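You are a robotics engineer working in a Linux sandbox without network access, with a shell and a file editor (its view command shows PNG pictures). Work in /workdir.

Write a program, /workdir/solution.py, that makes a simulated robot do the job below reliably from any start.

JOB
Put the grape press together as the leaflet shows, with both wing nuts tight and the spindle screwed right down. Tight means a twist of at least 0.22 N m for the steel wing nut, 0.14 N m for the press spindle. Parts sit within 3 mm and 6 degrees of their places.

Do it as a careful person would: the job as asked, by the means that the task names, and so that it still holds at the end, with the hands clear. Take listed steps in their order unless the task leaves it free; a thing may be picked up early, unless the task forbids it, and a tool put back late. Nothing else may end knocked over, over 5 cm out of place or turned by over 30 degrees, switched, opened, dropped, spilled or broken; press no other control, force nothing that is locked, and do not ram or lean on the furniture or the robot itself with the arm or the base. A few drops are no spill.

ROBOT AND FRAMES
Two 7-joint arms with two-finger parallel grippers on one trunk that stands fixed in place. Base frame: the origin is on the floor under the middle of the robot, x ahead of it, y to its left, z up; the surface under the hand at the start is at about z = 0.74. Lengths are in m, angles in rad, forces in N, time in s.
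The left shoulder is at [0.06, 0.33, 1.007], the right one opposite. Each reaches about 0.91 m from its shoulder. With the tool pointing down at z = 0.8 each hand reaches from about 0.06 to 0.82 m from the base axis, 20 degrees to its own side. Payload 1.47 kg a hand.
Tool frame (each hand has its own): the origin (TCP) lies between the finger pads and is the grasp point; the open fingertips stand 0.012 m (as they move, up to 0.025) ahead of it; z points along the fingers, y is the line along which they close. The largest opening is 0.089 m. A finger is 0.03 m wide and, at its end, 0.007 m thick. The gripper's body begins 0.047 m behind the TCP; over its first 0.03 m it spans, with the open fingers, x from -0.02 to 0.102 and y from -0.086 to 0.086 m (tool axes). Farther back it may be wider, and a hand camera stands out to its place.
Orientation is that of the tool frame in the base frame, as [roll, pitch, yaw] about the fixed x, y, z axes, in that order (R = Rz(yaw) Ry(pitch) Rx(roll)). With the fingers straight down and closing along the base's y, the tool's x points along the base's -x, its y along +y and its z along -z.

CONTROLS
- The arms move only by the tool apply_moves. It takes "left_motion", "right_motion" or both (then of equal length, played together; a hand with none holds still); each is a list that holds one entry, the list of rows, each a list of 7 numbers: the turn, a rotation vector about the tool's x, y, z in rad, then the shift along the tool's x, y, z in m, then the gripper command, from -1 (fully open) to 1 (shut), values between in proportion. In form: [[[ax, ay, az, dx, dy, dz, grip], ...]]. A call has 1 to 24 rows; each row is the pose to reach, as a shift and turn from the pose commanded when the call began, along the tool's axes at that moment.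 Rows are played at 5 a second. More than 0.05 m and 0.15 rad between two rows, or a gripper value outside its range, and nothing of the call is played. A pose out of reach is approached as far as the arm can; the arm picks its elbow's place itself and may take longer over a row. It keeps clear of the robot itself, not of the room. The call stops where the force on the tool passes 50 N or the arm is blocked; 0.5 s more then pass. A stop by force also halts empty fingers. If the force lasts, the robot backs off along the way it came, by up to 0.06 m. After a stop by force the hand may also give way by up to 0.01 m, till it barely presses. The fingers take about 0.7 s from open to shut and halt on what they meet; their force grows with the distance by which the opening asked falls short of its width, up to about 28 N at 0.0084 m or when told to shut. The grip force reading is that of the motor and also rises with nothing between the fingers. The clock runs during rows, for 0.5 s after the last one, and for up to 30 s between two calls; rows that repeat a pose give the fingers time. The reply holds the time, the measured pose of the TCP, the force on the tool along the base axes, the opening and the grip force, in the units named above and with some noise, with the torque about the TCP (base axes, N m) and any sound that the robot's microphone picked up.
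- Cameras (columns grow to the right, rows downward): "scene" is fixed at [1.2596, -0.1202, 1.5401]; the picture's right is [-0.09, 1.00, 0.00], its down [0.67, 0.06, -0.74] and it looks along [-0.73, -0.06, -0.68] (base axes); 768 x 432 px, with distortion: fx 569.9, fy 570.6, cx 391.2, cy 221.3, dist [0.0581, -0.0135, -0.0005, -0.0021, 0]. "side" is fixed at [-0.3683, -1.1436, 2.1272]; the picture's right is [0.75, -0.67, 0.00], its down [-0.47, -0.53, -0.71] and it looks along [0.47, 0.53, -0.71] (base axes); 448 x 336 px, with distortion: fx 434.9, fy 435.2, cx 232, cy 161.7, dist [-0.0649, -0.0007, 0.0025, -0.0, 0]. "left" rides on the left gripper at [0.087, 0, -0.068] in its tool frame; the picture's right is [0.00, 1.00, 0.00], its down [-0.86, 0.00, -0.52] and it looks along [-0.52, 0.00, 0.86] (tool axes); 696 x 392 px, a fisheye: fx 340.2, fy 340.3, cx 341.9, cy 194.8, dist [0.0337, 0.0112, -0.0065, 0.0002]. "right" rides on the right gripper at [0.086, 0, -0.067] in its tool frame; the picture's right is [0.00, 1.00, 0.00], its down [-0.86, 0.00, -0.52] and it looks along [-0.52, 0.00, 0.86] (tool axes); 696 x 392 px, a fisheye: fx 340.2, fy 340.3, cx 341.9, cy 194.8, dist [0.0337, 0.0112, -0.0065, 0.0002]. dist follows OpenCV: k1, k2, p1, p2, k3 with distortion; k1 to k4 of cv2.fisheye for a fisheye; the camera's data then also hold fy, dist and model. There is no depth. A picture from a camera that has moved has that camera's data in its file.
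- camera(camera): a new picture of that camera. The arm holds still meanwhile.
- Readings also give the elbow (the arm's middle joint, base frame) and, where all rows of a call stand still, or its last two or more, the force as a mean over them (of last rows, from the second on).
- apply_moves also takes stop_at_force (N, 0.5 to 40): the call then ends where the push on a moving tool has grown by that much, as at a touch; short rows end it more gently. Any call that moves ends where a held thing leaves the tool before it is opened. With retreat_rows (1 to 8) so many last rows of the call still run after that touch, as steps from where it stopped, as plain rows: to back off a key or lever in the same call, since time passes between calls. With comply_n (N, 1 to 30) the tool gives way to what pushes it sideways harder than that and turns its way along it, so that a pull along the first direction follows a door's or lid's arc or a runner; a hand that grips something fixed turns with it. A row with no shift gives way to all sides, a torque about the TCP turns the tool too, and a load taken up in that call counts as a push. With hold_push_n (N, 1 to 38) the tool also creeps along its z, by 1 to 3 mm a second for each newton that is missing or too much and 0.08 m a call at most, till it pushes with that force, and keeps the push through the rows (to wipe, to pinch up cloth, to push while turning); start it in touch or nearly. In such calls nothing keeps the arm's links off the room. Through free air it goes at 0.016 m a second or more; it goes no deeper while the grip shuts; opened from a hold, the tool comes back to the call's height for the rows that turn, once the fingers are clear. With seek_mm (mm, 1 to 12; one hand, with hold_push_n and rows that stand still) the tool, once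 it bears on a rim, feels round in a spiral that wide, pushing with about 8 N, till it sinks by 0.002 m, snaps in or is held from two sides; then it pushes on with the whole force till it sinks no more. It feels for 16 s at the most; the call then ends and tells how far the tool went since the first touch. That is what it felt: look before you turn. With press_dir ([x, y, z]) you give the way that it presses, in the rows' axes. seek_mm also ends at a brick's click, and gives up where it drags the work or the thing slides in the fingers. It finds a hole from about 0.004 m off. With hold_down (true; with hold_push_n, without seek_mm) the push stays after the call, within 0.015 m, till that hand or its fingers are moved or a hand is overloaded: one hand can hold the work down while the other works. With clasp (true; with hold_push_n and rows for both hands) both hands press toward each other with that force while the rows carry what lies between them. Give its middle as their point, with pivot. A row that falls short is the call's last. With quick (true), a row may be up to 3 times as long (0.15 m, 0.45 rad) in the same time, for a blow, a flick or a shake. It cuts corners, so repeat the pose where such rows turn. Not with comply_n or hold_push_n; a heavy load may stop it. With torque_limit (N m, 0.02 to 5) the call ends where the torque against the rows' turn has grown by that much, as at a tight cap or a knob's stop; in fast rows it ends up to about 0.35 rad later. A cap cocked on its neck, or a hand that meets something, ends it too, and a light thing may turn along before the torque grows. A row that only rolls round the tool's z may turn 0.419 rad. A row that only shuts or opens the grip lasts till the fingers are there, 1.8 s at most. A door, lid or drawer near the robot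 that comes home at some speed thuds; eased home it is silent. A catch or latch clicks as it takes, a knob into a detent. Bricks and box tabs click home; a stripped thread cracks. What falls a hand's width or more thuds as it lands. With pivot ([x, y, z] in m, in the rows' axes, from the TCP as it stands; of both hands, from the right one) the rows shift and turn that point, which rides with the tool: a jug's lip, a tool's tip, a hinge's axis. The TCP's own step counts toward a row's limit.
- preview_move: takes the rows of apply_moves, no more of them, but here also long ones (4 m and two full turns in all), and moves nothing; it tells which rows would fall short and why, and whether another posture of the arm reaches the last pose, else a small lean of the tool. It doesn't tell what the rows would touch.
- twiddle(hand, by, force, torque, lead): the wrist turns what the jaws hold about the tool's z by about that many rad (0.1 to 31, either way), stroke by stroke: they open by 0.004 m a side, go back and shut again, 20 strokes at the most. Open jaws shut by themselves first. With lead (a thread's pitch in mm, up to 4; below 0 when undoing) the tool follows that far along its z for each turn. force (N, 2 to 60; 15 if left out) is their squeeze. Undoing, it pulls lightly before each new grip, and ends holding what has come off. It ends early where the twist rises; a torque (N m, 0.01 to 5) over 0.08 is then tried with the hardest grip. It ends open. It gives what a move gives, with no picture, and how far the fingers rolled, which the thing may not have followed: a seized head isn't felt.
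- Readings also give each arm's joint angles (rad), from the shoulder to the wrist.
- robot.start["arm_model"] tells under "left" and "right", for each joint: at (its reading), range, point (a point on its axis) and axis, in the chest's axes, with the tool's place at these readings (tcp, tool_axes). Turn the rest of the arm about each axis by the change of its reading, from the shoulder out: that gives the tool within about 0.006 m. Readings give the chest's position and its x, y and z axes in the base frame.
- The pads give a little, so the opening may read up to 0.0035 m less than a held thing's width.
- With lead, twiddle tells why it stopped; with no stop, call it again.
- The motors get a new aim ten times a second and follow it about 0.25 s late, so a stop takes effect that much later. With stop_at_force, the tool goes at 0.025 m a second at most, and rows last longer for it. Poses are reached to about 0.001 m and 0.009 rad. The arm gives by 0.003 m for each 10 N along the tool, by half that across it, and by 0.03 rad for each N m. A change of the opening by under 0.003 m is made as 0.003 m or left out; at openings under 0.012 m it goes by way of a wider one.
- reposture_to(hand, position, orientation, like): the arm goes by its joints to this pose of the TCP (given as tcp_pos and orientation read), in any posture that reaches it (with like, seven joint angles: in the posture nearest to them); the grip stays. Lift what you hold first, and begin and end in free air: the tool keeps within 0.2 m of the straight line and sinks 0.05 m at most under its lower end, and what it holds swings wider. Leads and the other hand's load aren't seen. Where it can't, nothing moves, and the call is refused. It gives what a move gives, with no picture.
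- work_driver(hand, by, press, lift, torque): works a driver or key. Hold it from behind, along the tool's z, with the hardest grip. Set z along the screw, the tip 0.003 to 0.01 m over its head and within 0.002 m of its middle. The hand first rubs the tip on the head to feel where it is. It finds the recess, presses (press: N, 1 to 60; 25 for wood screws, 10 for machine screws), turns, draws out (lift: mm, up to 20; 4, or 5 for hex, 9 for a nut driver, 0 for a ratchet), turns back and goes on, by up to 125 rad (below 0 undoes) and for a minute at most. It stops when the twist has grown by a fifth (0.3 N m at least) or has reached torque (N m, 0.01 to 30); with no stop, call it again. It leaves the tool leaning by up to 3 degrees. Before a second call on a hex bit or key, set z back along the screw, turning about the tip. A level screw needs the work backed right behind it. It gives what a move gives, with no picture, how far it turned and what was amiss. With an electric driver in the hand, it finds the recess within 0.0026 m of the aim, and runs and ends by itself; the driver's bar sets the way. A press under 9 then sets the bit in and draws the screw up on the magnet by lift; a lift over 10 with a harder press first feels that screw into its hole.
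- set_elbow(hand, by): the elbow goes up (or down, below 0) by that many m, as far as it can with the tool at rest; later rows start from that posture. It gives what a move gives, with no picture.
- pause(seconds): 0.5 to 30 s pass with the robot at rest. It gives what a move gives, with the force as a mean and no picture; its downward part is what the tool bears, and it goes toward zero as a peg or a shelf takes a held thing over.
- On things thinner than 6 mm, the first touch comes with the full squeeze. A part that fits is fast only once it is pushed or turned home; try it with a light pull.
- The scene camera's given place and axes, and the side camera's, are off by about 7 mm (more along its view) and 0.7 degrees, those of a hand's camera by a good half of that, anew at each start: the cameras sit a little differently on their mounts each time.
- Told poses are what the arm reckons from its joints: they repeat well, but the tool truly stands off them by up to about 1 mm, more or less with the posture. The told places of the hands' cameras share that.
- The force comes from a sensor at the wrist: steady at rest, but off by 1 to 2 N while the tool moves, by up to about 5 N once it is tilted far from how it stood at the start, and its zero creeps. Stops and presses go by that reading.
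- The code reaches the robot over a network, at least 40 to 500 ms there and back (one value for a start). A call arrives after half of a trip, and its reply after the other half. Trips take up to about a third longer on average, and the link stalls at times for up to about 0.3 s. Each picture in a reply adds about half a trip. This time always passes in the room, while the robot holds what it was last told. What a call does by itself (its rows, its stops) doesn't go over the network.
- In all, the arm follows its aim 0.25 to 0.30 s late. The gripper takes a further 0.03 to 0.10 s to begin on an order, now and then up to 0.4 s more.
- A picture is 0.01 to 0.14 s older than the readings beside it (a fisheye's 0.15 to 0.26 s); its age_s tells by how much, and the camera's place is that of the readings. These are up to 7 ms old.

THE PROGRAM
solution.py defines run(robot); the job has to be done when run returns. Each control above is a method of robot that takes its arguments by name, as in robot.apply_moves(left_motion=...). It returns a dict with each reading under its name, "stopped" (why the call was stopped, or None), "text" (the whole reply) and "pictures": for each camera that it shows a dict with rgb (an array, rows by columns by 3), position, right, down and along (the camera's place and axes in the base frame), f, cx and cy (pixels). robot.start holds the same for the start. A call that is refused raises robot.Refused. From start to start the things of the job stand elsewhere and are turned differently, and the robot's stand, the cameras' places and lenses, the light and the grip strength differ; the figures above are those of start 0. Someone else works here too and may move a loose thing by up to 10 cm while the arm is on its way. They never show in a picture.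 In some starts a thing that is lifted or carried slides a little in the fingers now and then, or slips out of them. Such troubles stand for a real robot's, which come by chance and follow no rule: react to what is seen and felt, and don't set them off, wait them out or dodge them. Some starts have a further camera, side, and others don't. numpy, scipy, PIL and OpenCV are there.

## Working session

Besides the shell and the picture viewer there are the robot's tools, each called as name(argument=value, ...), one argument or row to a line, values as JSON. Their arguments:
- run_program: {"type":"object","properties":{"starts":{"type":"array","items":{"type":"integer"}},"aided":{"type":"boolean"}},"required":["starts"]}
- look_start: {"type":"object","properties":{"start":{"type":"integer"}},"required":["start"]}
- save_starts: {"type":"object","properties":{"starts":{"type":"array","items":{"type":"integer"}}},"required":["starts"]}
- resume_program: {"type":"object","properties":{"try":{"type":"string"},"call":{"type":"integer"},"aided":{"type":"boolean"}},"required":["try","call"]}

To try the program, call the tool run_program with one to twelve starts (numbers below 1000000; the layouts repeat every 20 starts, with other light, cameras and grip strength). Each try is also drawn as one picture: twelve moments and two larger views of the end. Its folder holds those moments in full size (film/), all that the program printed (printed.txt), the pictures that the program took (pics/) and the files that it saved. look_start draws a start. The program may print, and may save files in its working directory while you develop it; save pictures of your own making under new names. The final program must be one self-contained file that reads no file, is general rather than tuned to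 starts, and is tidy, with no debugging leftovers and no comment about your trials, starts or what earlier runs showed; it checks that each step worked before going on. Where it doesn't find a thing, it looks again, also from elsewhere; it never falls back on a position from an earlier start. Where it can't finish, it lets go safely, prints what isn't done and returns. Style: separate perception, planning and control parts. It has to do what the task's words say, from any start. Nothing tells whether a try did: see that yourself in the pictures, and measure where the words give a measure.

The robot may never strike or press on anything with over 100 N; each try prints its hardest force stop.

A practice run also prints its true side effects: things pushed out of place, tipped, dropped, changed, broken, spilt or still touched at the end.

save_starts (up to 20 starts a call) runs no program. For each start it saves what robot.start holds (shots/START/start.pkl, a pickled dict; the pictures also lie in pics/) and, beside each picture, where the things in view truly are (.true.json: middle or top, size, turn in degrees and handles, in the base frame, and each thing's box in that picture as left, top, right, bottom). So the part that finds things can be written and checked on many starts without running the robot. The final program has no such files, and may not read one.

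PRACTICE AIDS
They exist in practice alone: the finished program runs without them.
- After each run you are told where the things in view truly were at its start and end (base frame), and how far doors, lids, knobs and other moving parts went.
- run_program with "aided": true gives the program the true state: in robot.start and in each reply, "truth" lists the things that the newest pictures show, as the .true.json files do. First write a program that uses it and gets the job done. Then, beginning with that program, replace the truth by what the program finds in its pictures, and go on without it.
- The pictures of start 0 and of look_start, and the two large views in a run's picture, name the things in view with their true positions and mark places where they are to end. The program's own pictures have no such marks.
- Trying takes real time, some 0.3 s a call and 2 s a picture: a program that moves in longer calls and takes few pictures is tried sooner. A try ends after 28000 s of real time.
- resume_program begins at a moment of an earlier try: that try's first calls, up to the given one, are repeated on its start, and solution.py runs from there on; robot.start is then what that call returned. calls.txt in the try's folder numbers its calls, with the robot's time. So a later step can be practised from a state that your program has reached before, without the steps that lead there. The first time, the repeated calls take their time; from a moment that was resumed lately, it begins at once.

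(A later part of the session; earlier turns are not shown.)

```bash
cd /workdir && cat src/p0_head.py src/p1_geometry.py src/p2_models.py
```

```text
"""Assembles the grape press in the leaflet's order: plate, staves, hoop, collars, yoke, wing nuts, spindle.

The file has five parts: geometry, models of the things, perception, planning and control; the job's steps come last.
"""
import itertools
import math

import cv2
import numpy as np
from scipy.optimize import least_squares
from scipy.spatial import cKDTree
from scipy.spatial.transform import Rotation


# ======================================================================================================================
# Geometry: poses and simple solids
# ======================================================================================================================

X, Y, Z = np.eye(3)
CORNERS = np.array(list(itertools.product((0, 1), repeat=3)))


def turned(vector):
    return Rotation.from_rotvec(vector).as_matrix()


def rotation_vector(matrix):
    return Rotation.from_matrix(matrix[:3, :3]).as_rotvec()


def pose(position=(0, 0, 0), rotation=None):
    result = np.eye(4)
    result[:3, 3] = position
    if rotation is not None:
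        result[:3, :3] = rotation
    return result


def shift(x=0.0, y=0.0, z=0.0):
    return pose((x, y, z))


def turn(axis, angle):
    return pose(rotation=turned(axis * angle))


def inverse(frame):
    return pose(-frame[:3, 3] @ frame[:3, :3], frame[:3, :3].T)


def carry(frame, points):
    return np.asarray(points, float) @ frame[:3, :3].T + frame[:3, 3]


def yaw_of(frame):
    return math.atan2(frame[1, 0], frame[0, 0])


def wrap(angle, period=2 * math.pi):
    return (angle + period / 2) % period - period / 2


def unit(vectors):
    return vectors / (np.linalg.norm(vectors, axis=-1, keepdims=True) + 1e-12)


def apart(first, second):
    """Level distance between two poses."""
    return float(np.linalg.norm(first[:2, 3] - second[:2, 3]))


def between(start, end, stride=0.04, twist=0.13):
    """Poses along the straight way from start (left out) to end."""
    offset, rotation = end[:3, 3] - start[:3, 3], rotation_vector(inverse(start) @ end)
    count = max(1, math.ceil(max(np.linalg.norm(offset) / stride, np.linalg.norm(rotation) / twist)))
    return [pose(start[:3, 3] + offset * share, start[:3, :3] @ turned(rotation * share))
            for share in np.arange(1, count + 1) / count]


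def few(items, count):
    """So many of the items, evenly picked."""
    return items[np.linspace(0, len(items) - 1, count).round().astype(int)]


def spaced(start, end, step):
    """Points spread along a line, and its direction at each."""
    count = max(1, round(float(np.linalg.norm(end - start)) / step))
    share = (np.arange(count)[:, None] + 0.5) / count
    return start + share * (end - start), np.tile(unit(end - start), (count, 1))


class Solid:
    """A convex outline drawn out along z from low to high, perhaps with a bore, placed by a frame.

    lines names the edges that show in pictures: t(op), b(ottom), s(ide), and the bore's top h(ole) and f(oot).
    """

    def __init__(self, low, high, frame, lines):
        self.low, self.high, self.lines = low, high, lines
        self.frame = np.eye(4) if frame is None else frame
        self.back = inverse(self.frame)

    def placed(self, frame, lines=None):
        other = object.__new__(type(self))
        other.__dict__.update(self.__dict__)
        Solid.__init__(other, self.low, self.high, frame @ self.frame, self.lines if lines is None else lines)
        return other

    def distance(self, points):
        """Signed distance of points from the surface."""
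        local = carry(self.back, points)
        side = self.level_distance(local[..., :2])
        end = np.maximum(self.low - local[..., 2], local[..., 2] - self.high)
        return np.hypot(np.maximum(side, 0), np.maximum(end, 0)) + np.minimum(np.maximum(side, end), 0)

    def hides(self, points, eye):
        """Which of the points the solid hides from the eye."""
        start = carry(self.back, points)
        way = carry(self.back, eye) - start
        way[np.abs(way) < 1e-9] = 1e-9
        ends = (np.array([self.low, self.high]) - start[:, 2:]) / way[:, 2:]
        enter, leave = self.level_span(start[:, :2], way[:, :2], False)
        enter = np.maximum(np.maximum(enter, ends.min(1)), 0)
        leave = np.minimum(np.minimum(leave, ends.max(1)), 1)
        hidden = leave > enter
        if self.bore:
            bore_enter, bore_leave = self.level_span(start[:, :2], way[:, :2], True)
            hidden &= (bore_enter > enter) | (bore_leave < leave)
        return hidden

    def skin(self, step):
        """Points spread over the side and both ends."""
        rim = self.rim(False, step)[0]
        if isinstance(self, Prism):
            rim = np.r_[rim, self.corners]
        middle = rim.mean(0)
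        inner = self.rim(True, step)[0] if self.bore else middle[None]
        across = float(np.linalg.norm(rim - inner[0], axis=1).min())
        share = np.linalg.norm(inner - middle, axis=1).mean() / np.linalg.norm(rim - middle, axis=1).mean()
        face = np.concatenate([middle + (rim - middle) * scale for scale in np.linspace(share, 1, 2 + int(across / step / 1.5))])
        heights = np.linspace(self.low, self.high, 2 + int((self.high - self.low) / step))
        return carry(self.frame, np.concatenate([rim + Z * height for height in heights[1:-1]]
                                                + [face + Z * self.low, face + Z * self.high]))

    def edges(self, eye, step):
        """Points on the edges that face the eye, their directions, and a way from each into the solid."""
        eye = carry(self.back, eye)
        found = [(np.zeros((0, 3)),) * 3]
        for letter, inner, height, up in (("t", False, self.high, 1), ("b", False, self.low, -1),
                                          ("h", True, self.high, 1), ("f", True, self.low, -1)):
            if letter in self.lines and (self.bore or not inner):
                points, along = self.rim(inner, step)
                points = points + Z * height
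                outward = np.cross(along, Z) * (-1 if inner else 1)
                seen = (np.sum((eye - points) * outward, 1) > 0) | ((eye[2] - height) * up > 0)
                found.append((points[seen], along[seen], -outward[seen] - Z * up))
        if "s" in self.lines:
            for foot, inward in self.uprights(eye):
                points, along = spaced(foot + Z * self.low, foot + Z * self.high, step)
                found.append((points, along, np.tile(inward, (len(points), 1))))
        points, along, inward = (np.concatenate(part) for part in zip(*found))
        return carry(self.frame, points), along @ self.back[:3, :3], inward @ self.back[:3, :3]


class Cylinder(Solid):
    def __init__(self, radius, low, high, frame=None, bore=0.0, lines="tbsh"):
        super().__init__(low, high, frame, lines)
        self.radius, self.bore = radius, bore

    def level_distance(self, points):
        radius = np.linalg.norm(points, axis=-1)
        return np.maximum(radius - self.radius, self.bore - radius) if self.bore else radius - self.radius

    def level_span(self, start, way, inner):
        square, mixed = np.sum(way * way, 1), np.sum(start * way, 1)
        root = mixed ** 2 - square * (np.sum(start * start, 1) - (self.bore if inner else self.radius) ** 2)
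        half = np.where(root > 0, np.sqrt(np.abs(root)) / square, -1e9)
        return -mixed / square - half, -mixed / square + half

    def rim(self, inner, step):
        radius = self.bore if inner else self.radius
        angles = np.linspace(0, 2 * math.pi, max(12, round(2 * math.pi * radius / step)), endpoint=False)
        outward = np.stack([np.cos(angles), np.sin(angles), 0 * angles], 1)
        return outward * radius, np.cross(Z, outward)

    def uprights(self, eye):
        distance = math.hypot(eye[0], eye[1])
        if distance <= self.radius:
            return []
        angles = math.atan2(eye[1], eye[0]) + np.array([1, -1]) * math.acos(self.radius / distance)
        return [(way * self.radius, -way) for way in np.stack([np.cos(angles), np.sin(angles), [0, 0]], 1)]


class Prism(Solid):
    """Its corners run anticlockwise; a bore is the same outline, scaled by that factor."""

    def __init__(self, corners, low, high, frame=None, bore=0.0, lines="tbsh"):
        super().__init__(low, high, frame, lines)
        self.corners, self.bore = np.c_[np.array(corners, float), np.zeros(len(corners))], bore
        self.normals = unit(np.cross(np.roll(self.corners, -1, 0) - self.corners, Z))[:, :2]
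        self.offsets = np.sum(self.normals * self.corners[:, :2], 1)
        self.radius = float(np.linalg.norm(self.corners, axis=1).max())

    def level_distance(self, points):
        along = points @ self.normals.T
        outer = (along - self.offsets).max(-1)
        return np.maximum(outer, -(along - self.offsets * self.bore).max(-1)) if self.bore else outer

    def level_span(self, start, way, inner):
        rate = way @ self.normals.T
        rate[np.abs(rate) < 1e-12] = 1e-12
        meets = (self.offsets * (self.bore if inner else 1) - start @ self.normals.T) / rate
        return np.where(rate < 0, meets, -1e9).max(1), np.where(rate > 0, meets, 1e9).min(1)

    def rim(self, inner, step):
        corners = self.corners * (self.bore if inner else 1)
        sides = [spaced(a, b, step) for a, b in zip(corners, np.roll(corners, -1, 0))]
        return tuple(np.concatenate(part) for part in zip(*sides))

    def uprights(self, eye):
        facing = self.normals @ eye[:2] > self.offsets
        inward = -unit(np.c_[self.normals + np.roll(self.normals, 1, 0), np.zeros(len(facing))])
        return [(self.corners[i], inward[i]) for i in np.flatnonzero(facing | np.roll(facing, 1))]


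def box(xs, ys, zs, frame=None, lines="tbs"):
    (x0, x1), (y0, y1) = (sorted(span) if np.ndim(span) else (-span, span) for span in (xs, ys))
    return Prism([(x0, y0), (x1, y0), (x1, y1), (x0, y1)], zs[0], zs[1], frame, lines=lines)


def placed(solids, frame, lines=None):
    return [solid.placed(frame, lines) for solid in solids]


def visible_edges(solids, eye, step, screens=()):
    """Points and directions of the solids' edges that neither the solids nor the screens hide from the eye."""
    parts = [solid.edges(eye, step) for solid in solids]
    owner = np.concatenate([np.full(len(part[0]), index) for index, part in enumerate(parts)])
    points, along, inward = (np.concatenate(part) for part in zip(*parts))
    probes, seen = points + 0.0002 * inward, np.ones(len(points), bool)
    for index, solid in enumerate(itertools.chain(solids, screens)):
        seen &= ~solid.hides(probes, eye) | (owner == index)
    return points[seen], along[seen], inward[seen]


# ======================================================================================================================
# Models: the hand, and the things of the job (in metres; each thing stands on z = 0 of its own frame)
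# ======================================================================================================================

TABLE = 0.74
UPRIGHT = np.eye(4)
GREY, WARM, RED = range(3)
FULL_OPENING = 0.0888
GAP = 0.0045                # between a pad and a thing, while the hand comes and goes

POST_Y = 0.106
POST_TIP = 0.1725
POST_SHOULDER = 0.11
POCKET_RADIUS = 0.058
POCKET_MOUTH = 0.0487
BASE_FLOOR = 0.03
STAVE_HEIGHT = 0.085
HOOP_SKIRT = 0.013
COLLAR_HEIGHT = 0.03
YOKE_HEIGHT = 0.016
HUB_HEIGHT = 0.022
SLOTS = [shift(x, y, 0.014) for x in (-0.048, 0, 0.048) for y in (-0.03, 0.03)]


def fingertip(opening):
    """How far the fingertips stand ahead of the TCP: the fingers swing on links."""
    return -0.03 + math.sqrt(0.055 ** 2 - (opening / 2 - 0.0089) ** 2)


def hand_boxes(opening, tip):
    """The hand as boxes in the tool's frame, each as its lowest and its highest corner."""
    half = opening / 2
    finger = np.array([((-0.015, half, tip - 0.04), (0.015, half + 0.007, tip)),
                       ((-0.012, half, tip - 0.04), (0.012, half + 0.013, tip - 0.01)),
                       ((-0.018, half, -0.06), (0.018, half + 0.021, tip - 0.035)),
                       ((-0.012, half, -0.08), (0.012, half + 0.047, tip - 0.062))])
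    body = np.array([((-0.02, -0.052, -0.07), (0.02, 0.052, -0.047)),
                     ((-0.039, -0.052, -0.16), (0.039, 0.052, -0.07)),
                     ((-0.054, -0.018, -0.125), (0, 0.018, -0.083)),
                     ((0.03, -0.016, -0.135), (0.09, 0.016, -0.09)),
                     ((0.074, -0.016, -0.105), (0.112, 0.016, -0.06)),
                     ((-0.046, -0.046, -0.29), (0.046, 0.046, -0.16))])
    return np.concatenate([finger, np.sort(finger * (1, -1, 1), 1), body])


def finger_screens(opening):
    """What the fingers hide from the hand's own camera, with a margin."""
    boxes = hand_boxes(opening, fingertip(opening))[:9] + np.array([[-0.001], [0.001]])
    return [box(*corners.T) for corners in boxes]


class Grip:
    """A way to hold a thing: the tool's pose in the thing's frame.

    The pads close along closing on the point, which lies bite behind the fingertips and aside from their middle.
    The fingers point along toward, swung by lean about the closing line, away from the camera's side.
    cant is how the thing is to be tipped when this grip stands it on the table, to keep the pads off the top.
    """

    def __init__(self, point, closing, toward, width, bite, lean=0.0, aside=0.0, cost=0.0, cant=None, gap=GAP):
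        axes = np.c_[np.cross(closing, toward), closing, toward] @ turned(-Y * lean)
        self.tool = pose(point, axes) @ shift(-aside, 0, bite - fingertip(width))
        self.width, self.cost, self.opening = width, cost, width + 2 * gap
        self.cant = np.eye(4) if cant is None else cant


class Kind:
    """A sort of thing: its solids and hue, the turns that leave it alike, its grips, and the ways it rests on a table.

    A thing that rolls is round and shiny, and is gripped alike however it has rolled.
    """

    def __init__(self, name, solids, hue, symmetry=1, grips=(), rests=(UPRIGHT,), step=0.004, reversible=False, rolls=False):
        self.name, self.solids, self.hue, self.step, self.reversible = name, solids, hue, step, reversible
        self.symmetry, self.grips, self.rests, self.rolls = symmetry, list(grips), list(rests), rolls
        points = np.concatenate([solid.skin(step) for solid in solids])
        self.skin = points[np.unique(np.round(points / (0.7 * step)), axis=0, return_index=True)[1]]
        self.bounds = np.array([points.min(0), points.max(0)])
        self.middle = self.bounds.mean(0)
        self.radius = float(np.linalg.norm(points - self.middle, axis=1).max())
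        self.girth = float(np.linalg.norm((points - self.middle)[:, :2], axis=1).max())
        self.turns = [turn(Z, 2 * math.pi * index / symmetry) for index in range(symmetry)]
        if reversible:
            self.turns += [like @ pose(2 * self.middle) @ turn(X, math.pi) for like in self.turns]
        self.core = few(self.skin + 0.002 * unit(self.middle - self.skin), 30)
        self.sketches = {}

    def sketch(self, eye):
        """Some points on the edges that show from about this eye, and their directions."""
        key = tuple(np.round(5 * unit(eye - self.middle)))
        if key not in self.sketches:
            points, along, _ = visible_edges(self.solids, self.middle + 0.3 * unit(np.array(key)), self.step * 0.75)
            self.sketches[key] = few(points, 40 + int(400 * self.radius)), few(along, 40 + int(400 * self.radius))
        return self.sketches[key]

    def unrolled(self, frame):
        """The turn about its own axis that takes the roll out of a thing that lies in this pose."""
        x, y, z = frame[2, :3]
        return turn(Z, wrap(math.atan2(y, x) - math.pi / 2, math.pi) if self.rolls and abs(z) < 0.7 else 0.0)

    def distance(self, first, second):
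        """How far the thing's farthest corner is apart in two poses."""
        corners = self.bounds[CORNERS, np.arange(3)]
        return min(np.linalg.norm(carry(first, corners) - carry(second @ like, corners), axis=1).max() for like in self.turns)

    def resting_turns(self, step, rests=None):
        """Rotations, about so many radians apart, in which the thing rests on a table."""
        spans = [(rest, 2 * math.pi / (self.symmetry if rest[2, 2] > 0.9 else 1 + self.reversible)) for rest in rests or self.rests]
        return [turned(Z * yaw) @ rest[:3, :3] for rest, span in spans
                for yaw in np.linspace(0, span, math.ceil(span / step - 1e-6), endpoint=False)]

    def all_turns(self, arc):
        """Rotations that leave no point of the thing farther than about arc from the next one."""
        step, span = min(arc / self.radius, 0.5), 2 * math.pi / self.symmetry
        spins = np.linspace(0, span, math.ceil(span / max(min(arc / self.girth, 0.5), 0.27)), endpoint=False)
        return [turned(Z * yaw) @ turned(X * tilt) @ turned(Z * spin)
                for tilt in np.arange(0, math.pi / (1 + self.reversible) + step / 2, step)
                for yaw in np.linspace(0, 2 * math.pi, 1 + int(2 * math.pi * abs(math.sin(tilt)) / step), endpoint=False) for spin in spins]


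def lying(height, dip=0.0):
    return shift(z=height) @ turn(X, math.pi / 2 + dip)


def twelve_sides(apothem):
    angles = np.arange(12) * math.pi / 6
    return np.c_[np.cos(angles), np.sin(angles)] * apothem / math.cos(math.pi / 12)


def base_solids():
    """The base's x points away from the spout."""
    solids = [Prism(twelve_sides(outer), BASE_FLOOR, POCKET_MOUTH, bore=inner / outer, lines="th")
              for inner, outer in ((0.0485, 0.0515), (0.0645, 0.0675))]
    wedge = [(0.0545, -0.001), (0.0645, -0.0037), (0.0645, 0.0037), (0.0545, 0.001)]
    solids += [Prism(wedge, BASE_FLOOR, POCKET_MOUTH, turn(Z, index * math.pi / 6), lines="t") for index in range(12)]
    solids += [Cylinder(0.094, BASE_FLOOR, 0.0425, bore=0.0896, lines="thf"), Cylinder(0.094, 0.014, BASE_FLOOR, lines="b"),
               Cylinder(0.08, 0, 0.014, lines=""), box((-0.118, -0.09), 0.011, (0.02, 0.036), lines="t")]
    for side in (1, -1):
        solids += [box(0.014, (side * 0.09, side * 0.12), (0.014, 0.031), lines="t"),
                   Cylinder(0.0078, 0.031, POST_SHOULDER, shift(y=side * POST_Y), lines="ts"),
                   Cylinder(0.0036, POST_SHOULDER, POST_TIP, shift(y=side * POST_Y), lines="ts")]
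    return solids


def yoke_solids():
    solids = [Cylinder(0.0175, 0, HUB_HEIGHT, bore=0.0065)]
    for side in (1, -1):
        solids += [box((side * 0.013, side * 0.098), 0.011, (0, YOKE_HEIGHT), lines="tb"),
                   Cylinder(0.014, 0, YOKE_HEIGHT, shift(side * POST_Y), bore=0.005)]
    return solids


def nut_solids():
    wing = np.array([(8, 2), (21.5, 9.1), (24.4, 14.8), (23.9, 22.6), (18.1, 25.7), (11.1, 21.3), (7.4, 12.6)]) / 1000
    return [Cylinder(0.009, 0, 0.0125, bore=0.0049)] + [
        Prism(wing, -0.002, 0.002, turn(Z, angle) @ turn(X, math.pi / 2), lines="tb") for angle in (0, math.pi)]


def leaflet_solids():
    """A slanted sheet on a card, with its panels' frames, and rings that stand for its drawings."""
    slant = shift(z=0.004) @ turn(Y, -1.05)
    solids = [Prism([(0.004, 0), (0.18, 0), (0.145, 0.245)], -0.19, 0.19, turn(X, math.pi / 2), lines=""),
              box((0, 0.19), 0.21, (0, 0.003), lines=""), box((0, 0.3), 0.21, (-0.003, 0), slant, "t"),
              box((0.091, 0.18), 0.2, (0.0005, 0.0006), slant, "t")]
    drawings = [*itertools.product((0.125, 0.207), (0.148, 0.048, -0.052, -0.152)), (0.04, 0.15), (0.042, 0.022), (0.045, -0.128)]
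    return solids + [Cylinder(0.022, 0.0005, 0.0006, slant @ shift(*spot), bore=0.012, lines="th") for spot in drawings]


def from_above(point, closing, width, bite, leans, cost=0.0):
    return [Grip(point, closing, -Z, width, bite, lean, cost=cost + 2 * abs(lean)) for lean in leans]


def from_side(point, width, bite, leans=(0.0,), closing=X, cost=0.0):
    """Grips from above on a lying thing."""
    return [Grip(point, side * closing, np.cross(closing, Z), width, bite, lean, 0.02 * lean, cost + 2 * abs(lean))
            for lean in leans for side in (1, -1)]


def for_raising(point, width, bite, aside, lean, closing=X, cant=None):
    """Slanted grips on a lying thing, by a corner of the pads, with which it can be turned upright."""
    return [Grip(point, side * closing, np.cross(closing, Z), width, bite, -side * lean, side * aside, 1 - 0.5 * side, cant) for side in (1, -1)]


def on_neck(height, depth, lean, cost, tilt=0.0):
    """Grips on the lying spindle's neck. The pads reach lowest at that height along it, so deep under its axis.

    lean swings the fingers toward its tip, tilt turns them about it.
    """
    closing, toward = turned(Z * tilt) @ X, turned(Z * tilt) @ -Y
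    return [Grip(Z * height + toward * depth, side * closing, toward, 0.02, 0.0, -side * lean, -side * np.sign(lean) * 0.015, cost - 0.5 * side * lean)
            for side in (1, -1)]


LEANS = (0.0, -0.2, 0.2, -0.4, 0.4, -0.6)

BASE = Kind("base", base_solids(), RED)
LEAFLET = Kind("leaflet", leaflet_solids(), GREY, step=0.012)
STAND = Kind("stand", [box(0.03, 0.03, (0, 0.01)), Cylinder(0.016, 0.01, 0.075, bore=0.008, lines="tsh")], WARM, 4)
RACK = Kind("rack", [box(0.075, 0.05, (0, 0.012))] + [
    box(0.066, (y - 0.0024, y + 0.0024), (0.012, 0.034), lines="t") for y in (-0.0396, -0.0204, 0.0204, 0.0396)], WARM, 2, step=0.006)

STAVE_GRIPS = from_above((0, 0, 0.079), Y, 0.01, 0.007, LEANS) + from_above((0, 0, 0.079), X, 0.024, 0.007, LEANS, 2.0)
STAVE = Kind("stave", [box(0.012, 0.005, (0, STAVE_HEIGHT))], WARM, 2,
             STAVE_GRIPS + for_raising((0, 0, 0.07), 0.024, 0.002, -0.0125, 0.8) + for_raising((0, 0, 0.07), 0.01, 0.006, -0.009, 0.8, Y)
             + from_side((0, 0, 0.0425), 0.024, 0.0035, cost=1.0) + from_side((0, 0, 0.068), 0.024, 0.0035, cost=1.5)
             + from_side((0, 0, 0.0425), 0.01, 0.005, closing=Y, cost=1.0),
             [UPRIGHT, lying(0.005), lying(0.012) @ turn(Z, math.pi / 2)], reversible=True)
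FULL_RACK = Kind("rack of staves", RACK.solids + [solid for slot in SLOTS for solid in placed(STAVE.solids, slot)], WARM, 2)

PLATE_GRIPS = from_above((0, 0, 0.054), Y, 0.023, 0.012, LEANS)
PLATE = Kind("plate", [Cylinder(0.047, 0, 0.012), Cylinder(0.0215, 0.012, 0.016, lines="t"),
                       Cylinder(0.0115, 0.016, 0.066, lines="ts")], WARM, 24, PLATE_GRIPS)

HOOP_GRIPS = from_above((0, 0.0625, 0.01), Y, 0.016, 0.0075, (0.0,))
HOOP = Kind("hoop", [Cylinder(0.0705, HOOP_SKIRT, 0.016, bore=0.0558, lines="thf"),
                     Cylinder(0.0705, 0, HOOP_SKIRT, bore=0.067, lines="bs")], GREY, 24, HOOP_GRIPS)

COLLAR_GRIPS = from_above((0, 0, 0.02), Y, 0.022, 0.008, LEANS)
COLLAR = Kind("collar", [Cylinder(0.011, 0, COLLAR_HEIGHT, bore=0.005)], WARM, 24,
              COLLAR_GRIPS + for_raising((0, 0, 0.0235), 0.022, 0.006, -0.009, 0.8) + from_side((0, 0, 0.015), 0.022, 0.005, LEANS[:5], cost=1.0),
              [UPRIGHT, lying(0.011)], reversible=True)

YOKE_GRIPS = [Grip((0, 0, 0.011), Y, -Z, 0.035, 0.007), Grip((0, 0, 0.013), Y, -Z, 0.035, 0.006, cost=1.0, gap=0.0025)]
YOKE = Kind("yoke", yoke_solids(), RED, 2, YOKE_GRIPS)

WING_GRIP = Grip((0, 0, 0.021), Y, -Z, 0.004, 0.003)
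NUT = Kind("wing nut", nut_solids(), GREY, 2,
           [WING_GRIP] + from_above((0, 0, 0.018), X, 0.049, 0.004, (0.0, -0.3, 0.3), 1.0)
           + for_raising((0, 0, 0.017), 0.049, 0.0055, -0.0098, 0.8, cant=shift(y=-0.009) @ turn(X, 0.3) @ shift(y=0.009))
           + from_side((0, 0, 0.017), 0.049, 0.0045, (0.0, -0.25, 0.25, -0.49, 0.49)), [UPRIGHT, lying(0.009), lying(0.0138, 0.49)], 0.003)

HANDLE_GRIP = Grip((0, 0, 0.092), Y, -Z, 0.014, 0.005)
SPINDLE_GRIPS = on_neck(0.061, 0.0085, 0.85, 1.0)
SPINDLE = Kind("spindle", [Cylinder(0.0042, 0, 0.058, lines="bs"), Cylinder(0.01, 0.058, 0.084, lines="bs"),
                           box(0.026, 0.007, (0.084, 0.097))], GREY, 2,
               SPINDLE_GRIPS + on_neck(0.064, 0.0075, 0.0, 0.0) + on_neck(0.071, 0.0085, 0.35, 0.7) + on_neck(0.051, 0.0085, -0.35, 0.7)
               + on_neck(0.063, 0.0085, -0.85, 2.5) + on_neck(0.064, 0.0045, 0.0, 1.5, 0.2) + on_neck(0.064, 0.0045, 0.0, 1.5, -0.2),
               [lying(0.01)], rolls=True)

SHOVING = Grip((0, 0, 0), Y, -Z, 0.0, 0.0, gap=0.0)


class Thread:
    """How a thing is screwed: by which grip, how far the fingers open to pass it, its pitch, its way down, its last twist."""

    def __init__(self, grip, opening, pitch, travel, twist):
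        self.grip, self.opening, self.pitch, self.travel, self.twist = grip, opening, pitch, travel, twist


class Seat:
    """A place in the press, as a pose in the base's frame, and how a thing is put there.

    The thing is brought to drop over its place. On the way it is looked at from rise higher, and may catch up to mouth higher;
    the opening is then felt for within seek_mm. On a thread, height is how far it has yet to go down, and started tells
    that the thread has taken it.
    """

    def __init__(self, kind, place, grips, rise, mouth, drop=0.0, thread=None, seek_mm=2):
        self.kind, self.place, self.grips, self.rise, self.mouth, self.drop = kind, place, grips, rise, mouth, drop
        self.thread, self.seek_mm = thread, seek_mm
        self.thing, self.height, self.started, self.tight, self.done = None, 0.0, False, False, False

    def holds(self, offset, higher=0.0):
        """Whether a thing with this pose in the place's frame sits in the seat, or at most so much higher."""
        for like in self.kind.turns:
            frame = offset @ like
            x, y, z = carry(frame, self.kind.middle) - self.kind.middle
            if (math.hypot(x, y) < 0.003 and (-0.006 if self.thread else -0.004) < z < 0.004 + higher and frame[2, 2] > math.cos(0.1)
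                    and (self.thread or abs(yaw_of(frame)) < 0.14)):
                return True
        return False

    def reckon(self, seen):
        """Sets height by the one that is seen. A thing not yet turned stands on the thread's start, or has slid right past it."""
        if not self.started:
            self.started = seen > self.thread.travel / 2
            seen = self.thread.travel * self.started
        self.height = float(np.clip(seen, 0, self.thread.travel))


def leaflet_steps():
    """The seats of each step; those of one step may be filled in any order. The first six pockets lie away from the spout."""
    pockets = [Seat(STAVE, turn(Z, angle) @ shift(POCKET_RADIUS, 0, BASE_FLOOR) @ turn(Z, math.pi / 2), STAVE_GRIPS, 0.1, 0.019)
               for angle in np.radians(np.arange(-75, 285, 30))]
    posts = [shift(y=side * POST_Y) for side in (1, -1)]
    yoke = POST_SHOULDER + COLLAR_HEIGHT
    stud, hub = Thread(WING_GRIP, 0.06, 0.00125, 0.008, 0.33), Thread(HANDLE_GRIP, 0.064, 0.0025, 0.011, 0.23)
    return [[Seat(PLATE, shift(z=BASE_FLOOR), PLATE_GRIPS, 0.04, 0.019)], pockets[:6], pockets[6:],
            [Seat(HOOP, shift(z=BASE_FLOOR + STAVE_HEIGHT - HOOP_SKIRT), HOOP_GRIPS, 0.03, 0.006, 0.011)],
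            [Seat(COLLAR, post @ shift(z=POST_SHOULDER), COLLAR_GRIPS, 0.078, POST_TIP - POST_SHOULDER) for post in posts],
            [Seat(YOKE, shift(z=yoke) @ turn(Z, math.pi / 2), YOKE_GRIPS, 0.048, POST_TIP - yoke)],
            [Seat(NUT, post @ shift(z=yoke + YOKE_HEIGHT), [WING_GRIP], 0.028, 0.0085, stud.travel, stud) for post in posts],
            [Seat(SPINDLE, shift(z=yoke + HUB_HEIGHT - 0.058), SPINDLE_GRIPS, 0.054, 0.044, 0.018, hub, 4)]]
```

```bash
cd /workdir && cat src/p3a_views.py src/p3b_search.py src/p3c_scene.py
```

```text
# ======================================================================================================================
# Perception: pictures, and the fitting of models to their edges
# ======================================================================================================================

class Mount:
    """How a hand camera truly sits, against its told place: a shift and a turn in the camera's axes."""

    def __init__(self):
        self.error = np.zeros(6)
        self.doubt = np.array([0.005, 0.005, 0.008, 0.008, 0.008, 0.008])


def told_place(picture):
    left, _, right = np.linalg.svd(np.array([picture["right"], picture["down"], picture["along"]], float).T)
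    return pose(picture["position"], left @ right)


class View:
    """A hand camera's picture, with the tool's pose and the solids of the hand that stand in its way."""

    def __init__(self, picture, mount, tool, screens):
        self.mount, self.tool, self.screens = mount, tool, screens
        self.rgb = np.asarray(picture["rgb"], np.uint8)
        self.told = told_place(picture)
        self.focal = np.array([picture["f"], picture["fy"]], float)
        self.middle = np.array([picture["cx"], picture["cy"]], float)
        self.lens = np.r_[1.0, picture["dist"]][::-1]
        self.size = np.array(self.rgb.shape[1::-1])
        self.tone = cv2.GaussianBlur(np.log(self.rgb.astype(np.float32) + 12), (0, 0), 0.6)

    @property
    def frame(self):
        return self.told @ pose(self.mount.error[:3], turned(self.mount.error[3:]))

    @property
    def eye(self):
        return self.frame[:3, 3]

    def project(self, points):
        local = carry(inverse(self.frame), points)
        radius = np.hypot(local[..., 0], local[..., 1]) + 1e-12
        angle = np.minimum(np.arctan2(radius, local[..., 2]), 1.4)
        return local[..., :2] * (angle * np.polyval(self.lens, angle ** 2) / radius)[..., None] * self.focal + self.middle

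    def rays(self, pixels):
        flat = (np.asarray(pixels, float) - self.middle) / self.focal
        radius = angle = np.linalg.norm(flat, axis=-1, keepdims=True) + 1e-12
        for _ in range(8):
            angle = radius / np.polyval(self.lens, angle ** 2)
        return np.concatenate([flat * np.sin(angle) / radius, np.cos(angle)], -1) @ self.frame[:3, :3].T

    def inside(self, pixels, margin=4):
        return (np.all((pixels > margin) & (pixels < self.size - 1 - margin), -1)
                & (np.linalg.norm(pixels - self.middle, axis=-1) < 375))

    @staticmethod
    def read(image, pixels):
        pixels = np.asarray(pixels, np.float32)
        return cv2.remap(image, pixels[..., 0], pixels[..., 1], cv2.INTER_LINEAR, borderMode=cv2.BORDER_REPLICATE)

    def find_edges(self, pixels, normals, reach):
        """Along each normal, the offset in pixels of the likeliest edge within reach, and its contrast."""
        steps = np.arange(-reach - 1.5, reach + 1.6, 0.5)
        tangents = normals[:, ::-1] * (1, -1)
        line = pixels[:, None] + steps[None, :, None] * normals[:, None]
        profile = sum(self.read(self.tone, line + side * tangents[:, None]) for side in (-1.2, 0, 1.2)) / 3
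        change = profile[:, 4:] - profile[:, :-4]
        bright = change.mean(-1)
        contrast = np.sqrt(bright ** 2 + 3 * np.sum((change - bright[..., None]) ** 2, -1))
        steps, before, here, after = steps[3:-3], contrast[:, :-2], contrast[:, 1:-1], contrast[:, 2:]
        merit = np.where((here > before) & (here >= after), here / (here + 0.15), 0) * np.exp(-(steps / reach) ** 2)
        best = np.arange(len(pixels)), merit.argmax(1)
        fraction = (before[best] - after[best]) / np.minimum(before[best] - 2 * here[best] + after[best], -1e-6) / 2
        return steps[best[1]] + 0.5 * np.clip(fraction, -0.5, 0.5), np.where(merit[best] > 0, here[best], 0)


class Body:
    """A model and its pose. doubt tells how far it may shift along, and turn about, its own axes.

    The pose of a body that is in_hand is given in the tool's frame.
    """

    def __init__(self, solids, frame, doubt, in_hand=False, screens=(), step=0.002):
        self.solids, self.frame, self.in_hand, self.screens, self.step = solids, frame, in_hand, screens, step
        self.doubt = np.maximum(np.array(doubt, float), 1e-7)
        self.support, self.count = 0.0, 0

    def outline(self, view):
        """The edge points, in the body's frame, that the view should show, and their directions."""
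        frame = self.seen_frame(view)
        screens = placed(list(self.screens) + view.screens, inverse(frame))
        points, along, _ = visible_edges(self.solids, carry(inverse(frame), view.eye), self.step, screens)
        keep = view.inside(view.project(carry(frame, points)))
        return points[keep], along[keep]

    def seen_frame(self, view):
        return view.tool @ self.frame if self.in_hand else self.frame


def edge_terms(body, view, outline, reach):
    """For a body's outline in a view: the misses in pixels, their weights, and their slopes by body and by mount."""
    frame, camera = body.seen_frame(view), view.frame
    points = carry(frame, outline[0])
    pixels = view.project(points)
    slopes = np.stack([view.project(points + 1e-5 * axis) - pixels for axis in (X, Y, Z)], -1) / 1e-5
    normals = unit(np.einsum("nij,nj->ni", slopes, outline[1] @ frame[:3, :3].T))[:, ::-1] * (1, -1)
    misses, contrast = view.find_edges(pixels, normals, reach)
    weights = np.clip((contrast - 0.02) / 0.1, 0, 1) * np.maximum(1 - (misses / (reach + 0.5)) ** 2, 0) ** 2
    pull = np.einsum("ni,nij->nj", normals, slopes)
    by_body, by_mount = (np.c_[pull @ f[:3, :3], np.cross(points - f[:3, 3], pull) @ f[:3, :3]] for f in (frame, camera))
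    return misses, weights, by_body, -by_mount


def fit(sightings, reaches=(4, 3, 2, 1.5, 1), mounts=()):
    """Moves the bodies, and the mounts that are given, till the models' edges lie on those in the pictures.

    sightings is a list of (body, view). Afterwards each body's support is the share of its outline that was found.
    """
    bodies = list(dict.fromkeys(body for body, _ in sightings))
    slots = {entry: 6 * index + np.arange(6) for index, entry in enumerate([*bodies, *mounts])}
    stiffness = np.concatenate([entry.doubt for entry in slots]) ** -2.0
    moved = np.concatenate([np.zeros(6 * len(bodies))] + [mount.error for mount in mounts])
    outlines = []
    for stage, reach in enumerate(reaches):
        if stage % 2 == 0:
            outlines = [(body, view, body.outline(view)) for body, view in sightings]
            outlines = [entry for entry in outlines if len(entry[2][0])]
        for _ in range(3):
            matrix, vector = np.diag(stiffness), -stiffness * moved
            for body in bodies:
                body.support, body.count = 0.0, 0
            for body, view, outline in outlines:
                misses, weights, slopes, by_mount = edge_terms(body, view, outline, reach)
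                body.support += float(np.sum(weights > 0.15))
                body.count += len(weights)
                where = slots[body]
                if view.mount in slots:
                    slopes, where = np.c_[slopes, by_mount], np.r_[where, slots[view.mount]]
                matrix[np.ix_(where, where)] += slopes.T @ (slopes * weights[:, None])
                vector[where] += slopes.T @ (weights * misses)
            step = np.linalg.solve(matrix, vector)
            moved += step
            for body in bodies:
                body.frame = body.frame @ pose(step[slots[body]][:3], turned(step[slots[body]][3:]))
            for mount in mounts:
                mount.error = moved[slots[mount]]
    for body in bodies:
        body.support /= max(body.count, 1)


# ======================================================================================================================
# Perception: searching the pictures for a thing
# ======================================================================================================================

BINS = 8                    # edges are sorted by their direction
UNKNOWN = 0.3               # what a point counts for that a picture cannot tell about


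def disc(radius):
    return cv2.getStructuringElement(cv2.MORPH_ELLIPSE, (2 * radius + 1,) * 2)


def direction_bins(view, points, along):
    pixels = view.project(np.stack([points, points + 1e-4 * along]))
    way = pixels[1] - pixels[0]
    return pixels[0], np.round(np.arctan2(way[:, 1], way[:, 0]) * BINS / math.pi).astype(int) % BINS


def thin_edges(tone):
    """For each pixel, the strength of the edge that runs through it, and that edge's direction."""
    bright = tone.mean(-1, keepdims=True)
    layers = np.concatenate([bright, 1.7 * (tone - bright)], -1)
    dx, dy = (cv2.Sobel(layers, cv2.CV_32F, *order, scale=0.25) for order in ((1, 0), (0, 1)))
    xx, yy, xy = (np.sum(a * b, -1) for a, b in ((dx, dx), (dy, dy), (dx, dy)))
    contrast, across = np.sqrt((xx + yy + np.hypot(xx - yy, 2 * xy)) / 2), np.arctan2(2 * xy, xx - yy) / 2
    grid = np.moveaxis(np.indices(contrast.shape)[::-1], 0, -1)
    step = np.stack([np.cos(across), np.sin(across)], -1)
    ridge = (contrast >= View.read(contrast, grid + step)) & (contrast >= View.read(contrast, grid - step))
    noise = 2 * np.percentile(contrast, 30)
    return ridge * np.clip((contrast - noise) / (contrast + 0.06), 0, 1), across + math.pi / 2


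class Clues:
    """What a view shows beyond the known things: edges by direction, hues, and how far it sees freely."""

    def __init__(self, view, things=()):
        self.view, self.spreads = view, {}
        self.depth = np.full(view.size[::-1], 9.0, np.float32)
        self.cover(np.concatenate([solid.skin(0.003) for solid in view.screens]), 0.003)
        self.depth[~view.inside(np.moveaxis(np.indices(self.depth.shape)[::-1], 0, -1))] = 0
        strength, direction = thin_edges(view.tone)
        self.edges = np.array([100 * strength * np.maximum(np.cos(2 * (direction - index * math.pi / BINS)), 0)
                               for index in range(BINS)], np.uint8)
        red, green, blue = np.moveaxis(cv2.GaussianBlur(view.tone, (0, 0), 1), -1, 0)
        ruddy = np.clip((red - 1.5 * green + 0.5 * blue - 0.2) / 0.2, 0, 1)
        tinted = np.clip((red - blue - 0.3) / 0.25, 0, 1)
        self.hues = (100 * np.array([1 - tinted, tinted * (1 - ruddy), tinted * ruddy])).astype(np.uint8)
        self.explain(things)

    def explain(self, things):
        """Takes note of what the things hide, and of the edges that are theirs."""
        view = self.view
        things = [thing for thing in things if view.inside(view.project(carry(thing.frame, few(thing.kind.skin, 40)))).any()]
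        for thing in things:
            self.cover(carry(thing.frame, thing.kind.skin), thing.kind.step)
        explained = np.zeros_like(self.edges)
        for thing in things:
            points, along, _ = visible_edges(placed(thing.kind.solids, thing.frame), view.eye, 0.002)
            pixels, bins = direction_bins(view, points, along)
            seen = self.sees(points, pixels, 0.012)
            explained[(bins[seen], *pixels[seen].round().astype(int).T[::-1])] = 1
        for index in range(BINS) if things else ():
            known = cv2.dilate(explained[[index - 1, index, (index + 1) % BINS]].max(0), disc(2)) > 0
            self.edges[index][known] = np.minimum(self.edges[index][known], int(100 * UNKNOWN))
            self.spreads = {}

    def cover(self, points, step):
        """Enters a surface, given by points so far apart, into the depth map."""
        pixels, depth = self.view.project(points), np.linalg.norm(points - self.view.eye, axis=1)
        inside = self.view.inside(pixels, 0)
        if inside.any():
            layer = np.full_like(self.depth, 9.0)
            np.minimum.at(layer, tuple(pixels[inside].round().astype(int).T[::-1]), depth[inside])
            radius = math.ceil(0.6 * step * self.view.focal[0] / np.median(depth[inside]))
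            self.depth = np.minimum(self.depth, cv2.erode(layer, np.ones((2 * radius + 1,) * 2, np.uint8)))

    def indices(self, pixels):
        pixels = np.clip(pixels.round().astype(np.int32), 0, self.view.size - 1)
        return pixels[..., 1] * self.view.size[0] + pixels[..., 0]

    def sees(self, points, pixels, slack=0.006):
        return np.linalg.norm(points - self.view.eye, axis=-1) < self.depth.ravel()[self.indices(pixels)] + slack

    def layers(self, radius):
        """For each pixel, in percent: the edges spread by so many pixels, the hues, and that it is seen."""
        if radius not in self.spreads:
            edges = [cv2.blur(cv2.dilate(layer, disc(radius)), (radius // 2 * 2 + 1,) * 2) for layer in self.edges]
            self.spreads[radius] = np.stack([*edges, *self.hues, np.full_like(edges[0], 100)], -1).reshape(-1, BINS + 4)
        return self.spreads[radius]

    def sample(self, points, radius):
        pixels = self.view.project(points)
        values = self.layers(radius)[self.indices(pixels)]
        values[~self.sees(points, pixels)] = [100 * UNKNOWN] * (BINS + 3) + [0]
        return values

    def rate(self, kind, frame):
        """How much of the thing shows, and how well the edges and the hues there bear the pose out."""
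        points, along, _ = visible_edges(placed(kind.solids, frame), self.view.eye, 0.5 * kind.step)
        pixels, bins = direction_bins(self.view, points, along)
        seen = self.sees(points, pixels)
        if seen.sum() <= 0.3 * len(seen):
            return 0.0, 0.0, 0.0
        distance = np.linalg.norm(points.mean(0) - self.view.eye)
        edges = self.layers(2 if distance < 0.2 else 1)[self.indices(pixels[seen]), bins[seen]]
        core = carry(frame, kind.core)
        pixels = self.view.project(core)
        hues = self.hues[kind.hue].ravel()[self.indices(pixels[self.sees(core, pixels)])]
        return seen.mean() / distance ** 2, edges.mean() / 100, hues.sum() / max(100 * len(hues), 1)

    def worth(self, points):
        """How well the view shows these points."""
        return float(np.mean(self.sees(points, self.view.project(points)) / np.linalg.norm(points - self.view.eye, axis=1) ** 2))


def best_clues(clues, points, count):
    ranked = sorted(((entry.worth(points), index) for index, entry in enumerate(clues)), reverse=True)[:count]
    return [clues[index] for worth, index in ranked if worth > 0.25 * ranked[0][0]]


def resting(kind, rotation):
    """The pose, so turned, in which the thing's middle is over the origin and its lowest point on the table."""
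    middle = rotation @ kind.middle
    return pose((-middle[0], -middle[1], TABLE - (kind.skin @ rotation[2]).min()), rotation)


def match(kind, clues, centre, half, cell, rotations, rises=(0.0, 0.0)):
    """For each rotation, the best pose within half of centre and between the rises over the table, with its score."""
    frames = [shift(*centre[:2], rises[0]) @ resting(kind, rotation) for rotation in rotations]
    span = np.concatenate([carry(frame, kind.bounds[CORNERS, np.arange(3)]) for frame in frames])
    steps = np.array([round(half / cell)] * 2 + [0])
    window = 2 * steps + 1 + (0, 0, round((rises[1] - rises[0]) / cell))
    low = span.min(0) - cell
    shape = np.ceil((span.max(0) - low) / cell).astype(int) + 1 + window
    grid = (low + cell * (np.moveaxis(np.indices(shape[::-1])[::-1], 0, -1) - steps)).astype(np.float32)
    volumes = []
    for entry in clues:
        radius = max(1, round(0.75 * cell * entry.view.focal[0] / np.linalg.norm(span.mean(0) - entry.view.eye)))
        volume = np.ascontiguousarray(np.moveaxis(entry.sample(grid, radius), -1, 0))
        volumes.append(np.lib.stride_tricks.sliding_window_view(volume, tuple(window[::-1]), (1, 2, 3)))

    def mean(volume, channels, points):
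        cells = np.round((points - low) / cell).astype(int)
        return volume[(channels, *cells.T[::-1])].sum(0, np.uint16) / np.float32(100 * len(points))

    found = []
    for frame in frames:
        score, seen, back, core = 0, 0, inverse(frame), carry(frame, kind.core)
        for entry, volume in zip(clues, volumes):
            points, along = kind.sketch(carry(back, entry.view.eye))
            points = carry(frame, points)
            score = score + 0.7 * mean(volume, direction_bins(entry.view, points, along @ frame[:3, :3].T)[1], points)
            score = score + 0.3 * mean(volume, BINS + kind.hue, core) - UNKNOWN
            seen = seen + mean(volume, BINS + 3, core[::3])
        score = UNKNOWN + score / (seen + 0.6)
        best = np.unravel_index(score.argmax(), score.shape)
        found.append((float(score[best]), pose(cell * (best[::-1] - steps)) @ frame))
    return found


# ======================================================================================================================
# Perception: what is where
# ======================================================================================================================

class Thing:
    """A thing of some kind, and its pose. A fitted one is in the press."""

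    def __init__(self, kind, frame):
        self.kind, self.frame = kind, frame
        self.fitted, self.seen_close = False, False

    @property
    def middle(self):
        return carry(self.frame, self.kind.middle)


class Scene:
    """The things on the table, as far as they are known."""

    def __init__(self, things=()):
        self.things = list(things)
        self.ground = np.zeros((0, 2), np.float32)

    def without(self, *things):
        return Scene(thing for thing in self.things if thing not in things)

    def of(self, kind):
        return [thing for thing in self.things if thing.kind is kind]

    def loose(self, kind):
        return [thing for thing in self.of(kind) if not thing.fitted]

    @property
    def base(self):
        return self.of(BASE)[0]

    def riders(self, carrier):
        """What goes along when a thing is moved: the base's fitted parts, or the staves in a rack's slots."""
        if carrier.kind is RACK:
            slots = np.array([carry(carrier.frame @ slot, STAVE.middle) for slot in SLOTS])
            return [stave for stave in self.loose(STAVE) if np.linalg.norm(slots - stave.middle, axis=1).min() < 0.008]
        return [thing for thing in self.things if thing.fitted and carrier.kind is BASE]

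    def move(self, carrier, frame):
        for rider in self.riders(carrier):
            rider.frame = frame @ inverse(carrier.frame) @ rider.frame
        carrier.frame = frame

    def note_ground(self):
        """The table reaches at least as far as the things that stand on it."""
        points = np.concatenate([carry(thing.frame, thing.kind.skin[::20]) for thing in self.things])
        self.ground = cv2.convexHull(points[points[:, 2] < TABLE + 0.02, :2].astype(np.float32))

    def on_ground(self, point, margin):
        return cv2.pointPolygonTest(self.ground, (float(point[0]), float(point[1])), True) > margin

    def clashes(self, kind, frame, without=None):
        """Whether a thing in this pose would stand inside a known one."""
        for thing in self.things:
            if thing is not without and np.linalg.norm(thing.middle - carry(frame, kind.middle)) < thing.kind.radius + kind.radius:
                offset = inverse(frame) @ thing.frame
                for outer, inner, offset in ((kind, thing.kind, offset), (thing.kind, kind, inverse(offset))):
                    points = carry(offset, few(inner.skin, 300))
                    if any(solid.distance(points).min() < -0.0055 for solid in outer.solids):
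                        return True
        return False

    def screens(self, hidden, eyes):
        """The solids of the other things that may hide a thing from one of the eyes."""
        solids = []
        for thing in self.things:
            for eye in eyes if thing is not hidden else ():
                sight = hidden.middle - eye
                share = np.clip((thing.middle - eye) @ sight / (sight @ sight), 0, 1)
                if np.linalg.norm(thing.middle - eye - share * sight) < thing.kind.radius + hidden.kind.radius:
                    solids += placed(thing.kind.solids, thing.frame)
                    break
        return solids

    def refine(self, things, views, doubt, reaches=(4, 3, 2, 1.5, 1), mounts=()):
        """For each thing: its pose as the views show it, and the share of its outline that they bear out.

        doubt tells how far it may be off, along and about level and upright axes.
        """
        levels = [pose(thing.middle) for thing in things]
        bodies = [Body(placed(thing.kind.solids, inverse(level) @ thing.frame), level, doubt, screens=self.screens(thing, [view.eye for view in views]))
                  for thing, level in zip(things, levels)]
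        fit(list(itertools.product(bodies, views)), reaches, mounts)
        return [(body.frame @ inverse(level) @ thing.frame, body.support) for thing, level, body in zip(things, levels, bodies)]
```

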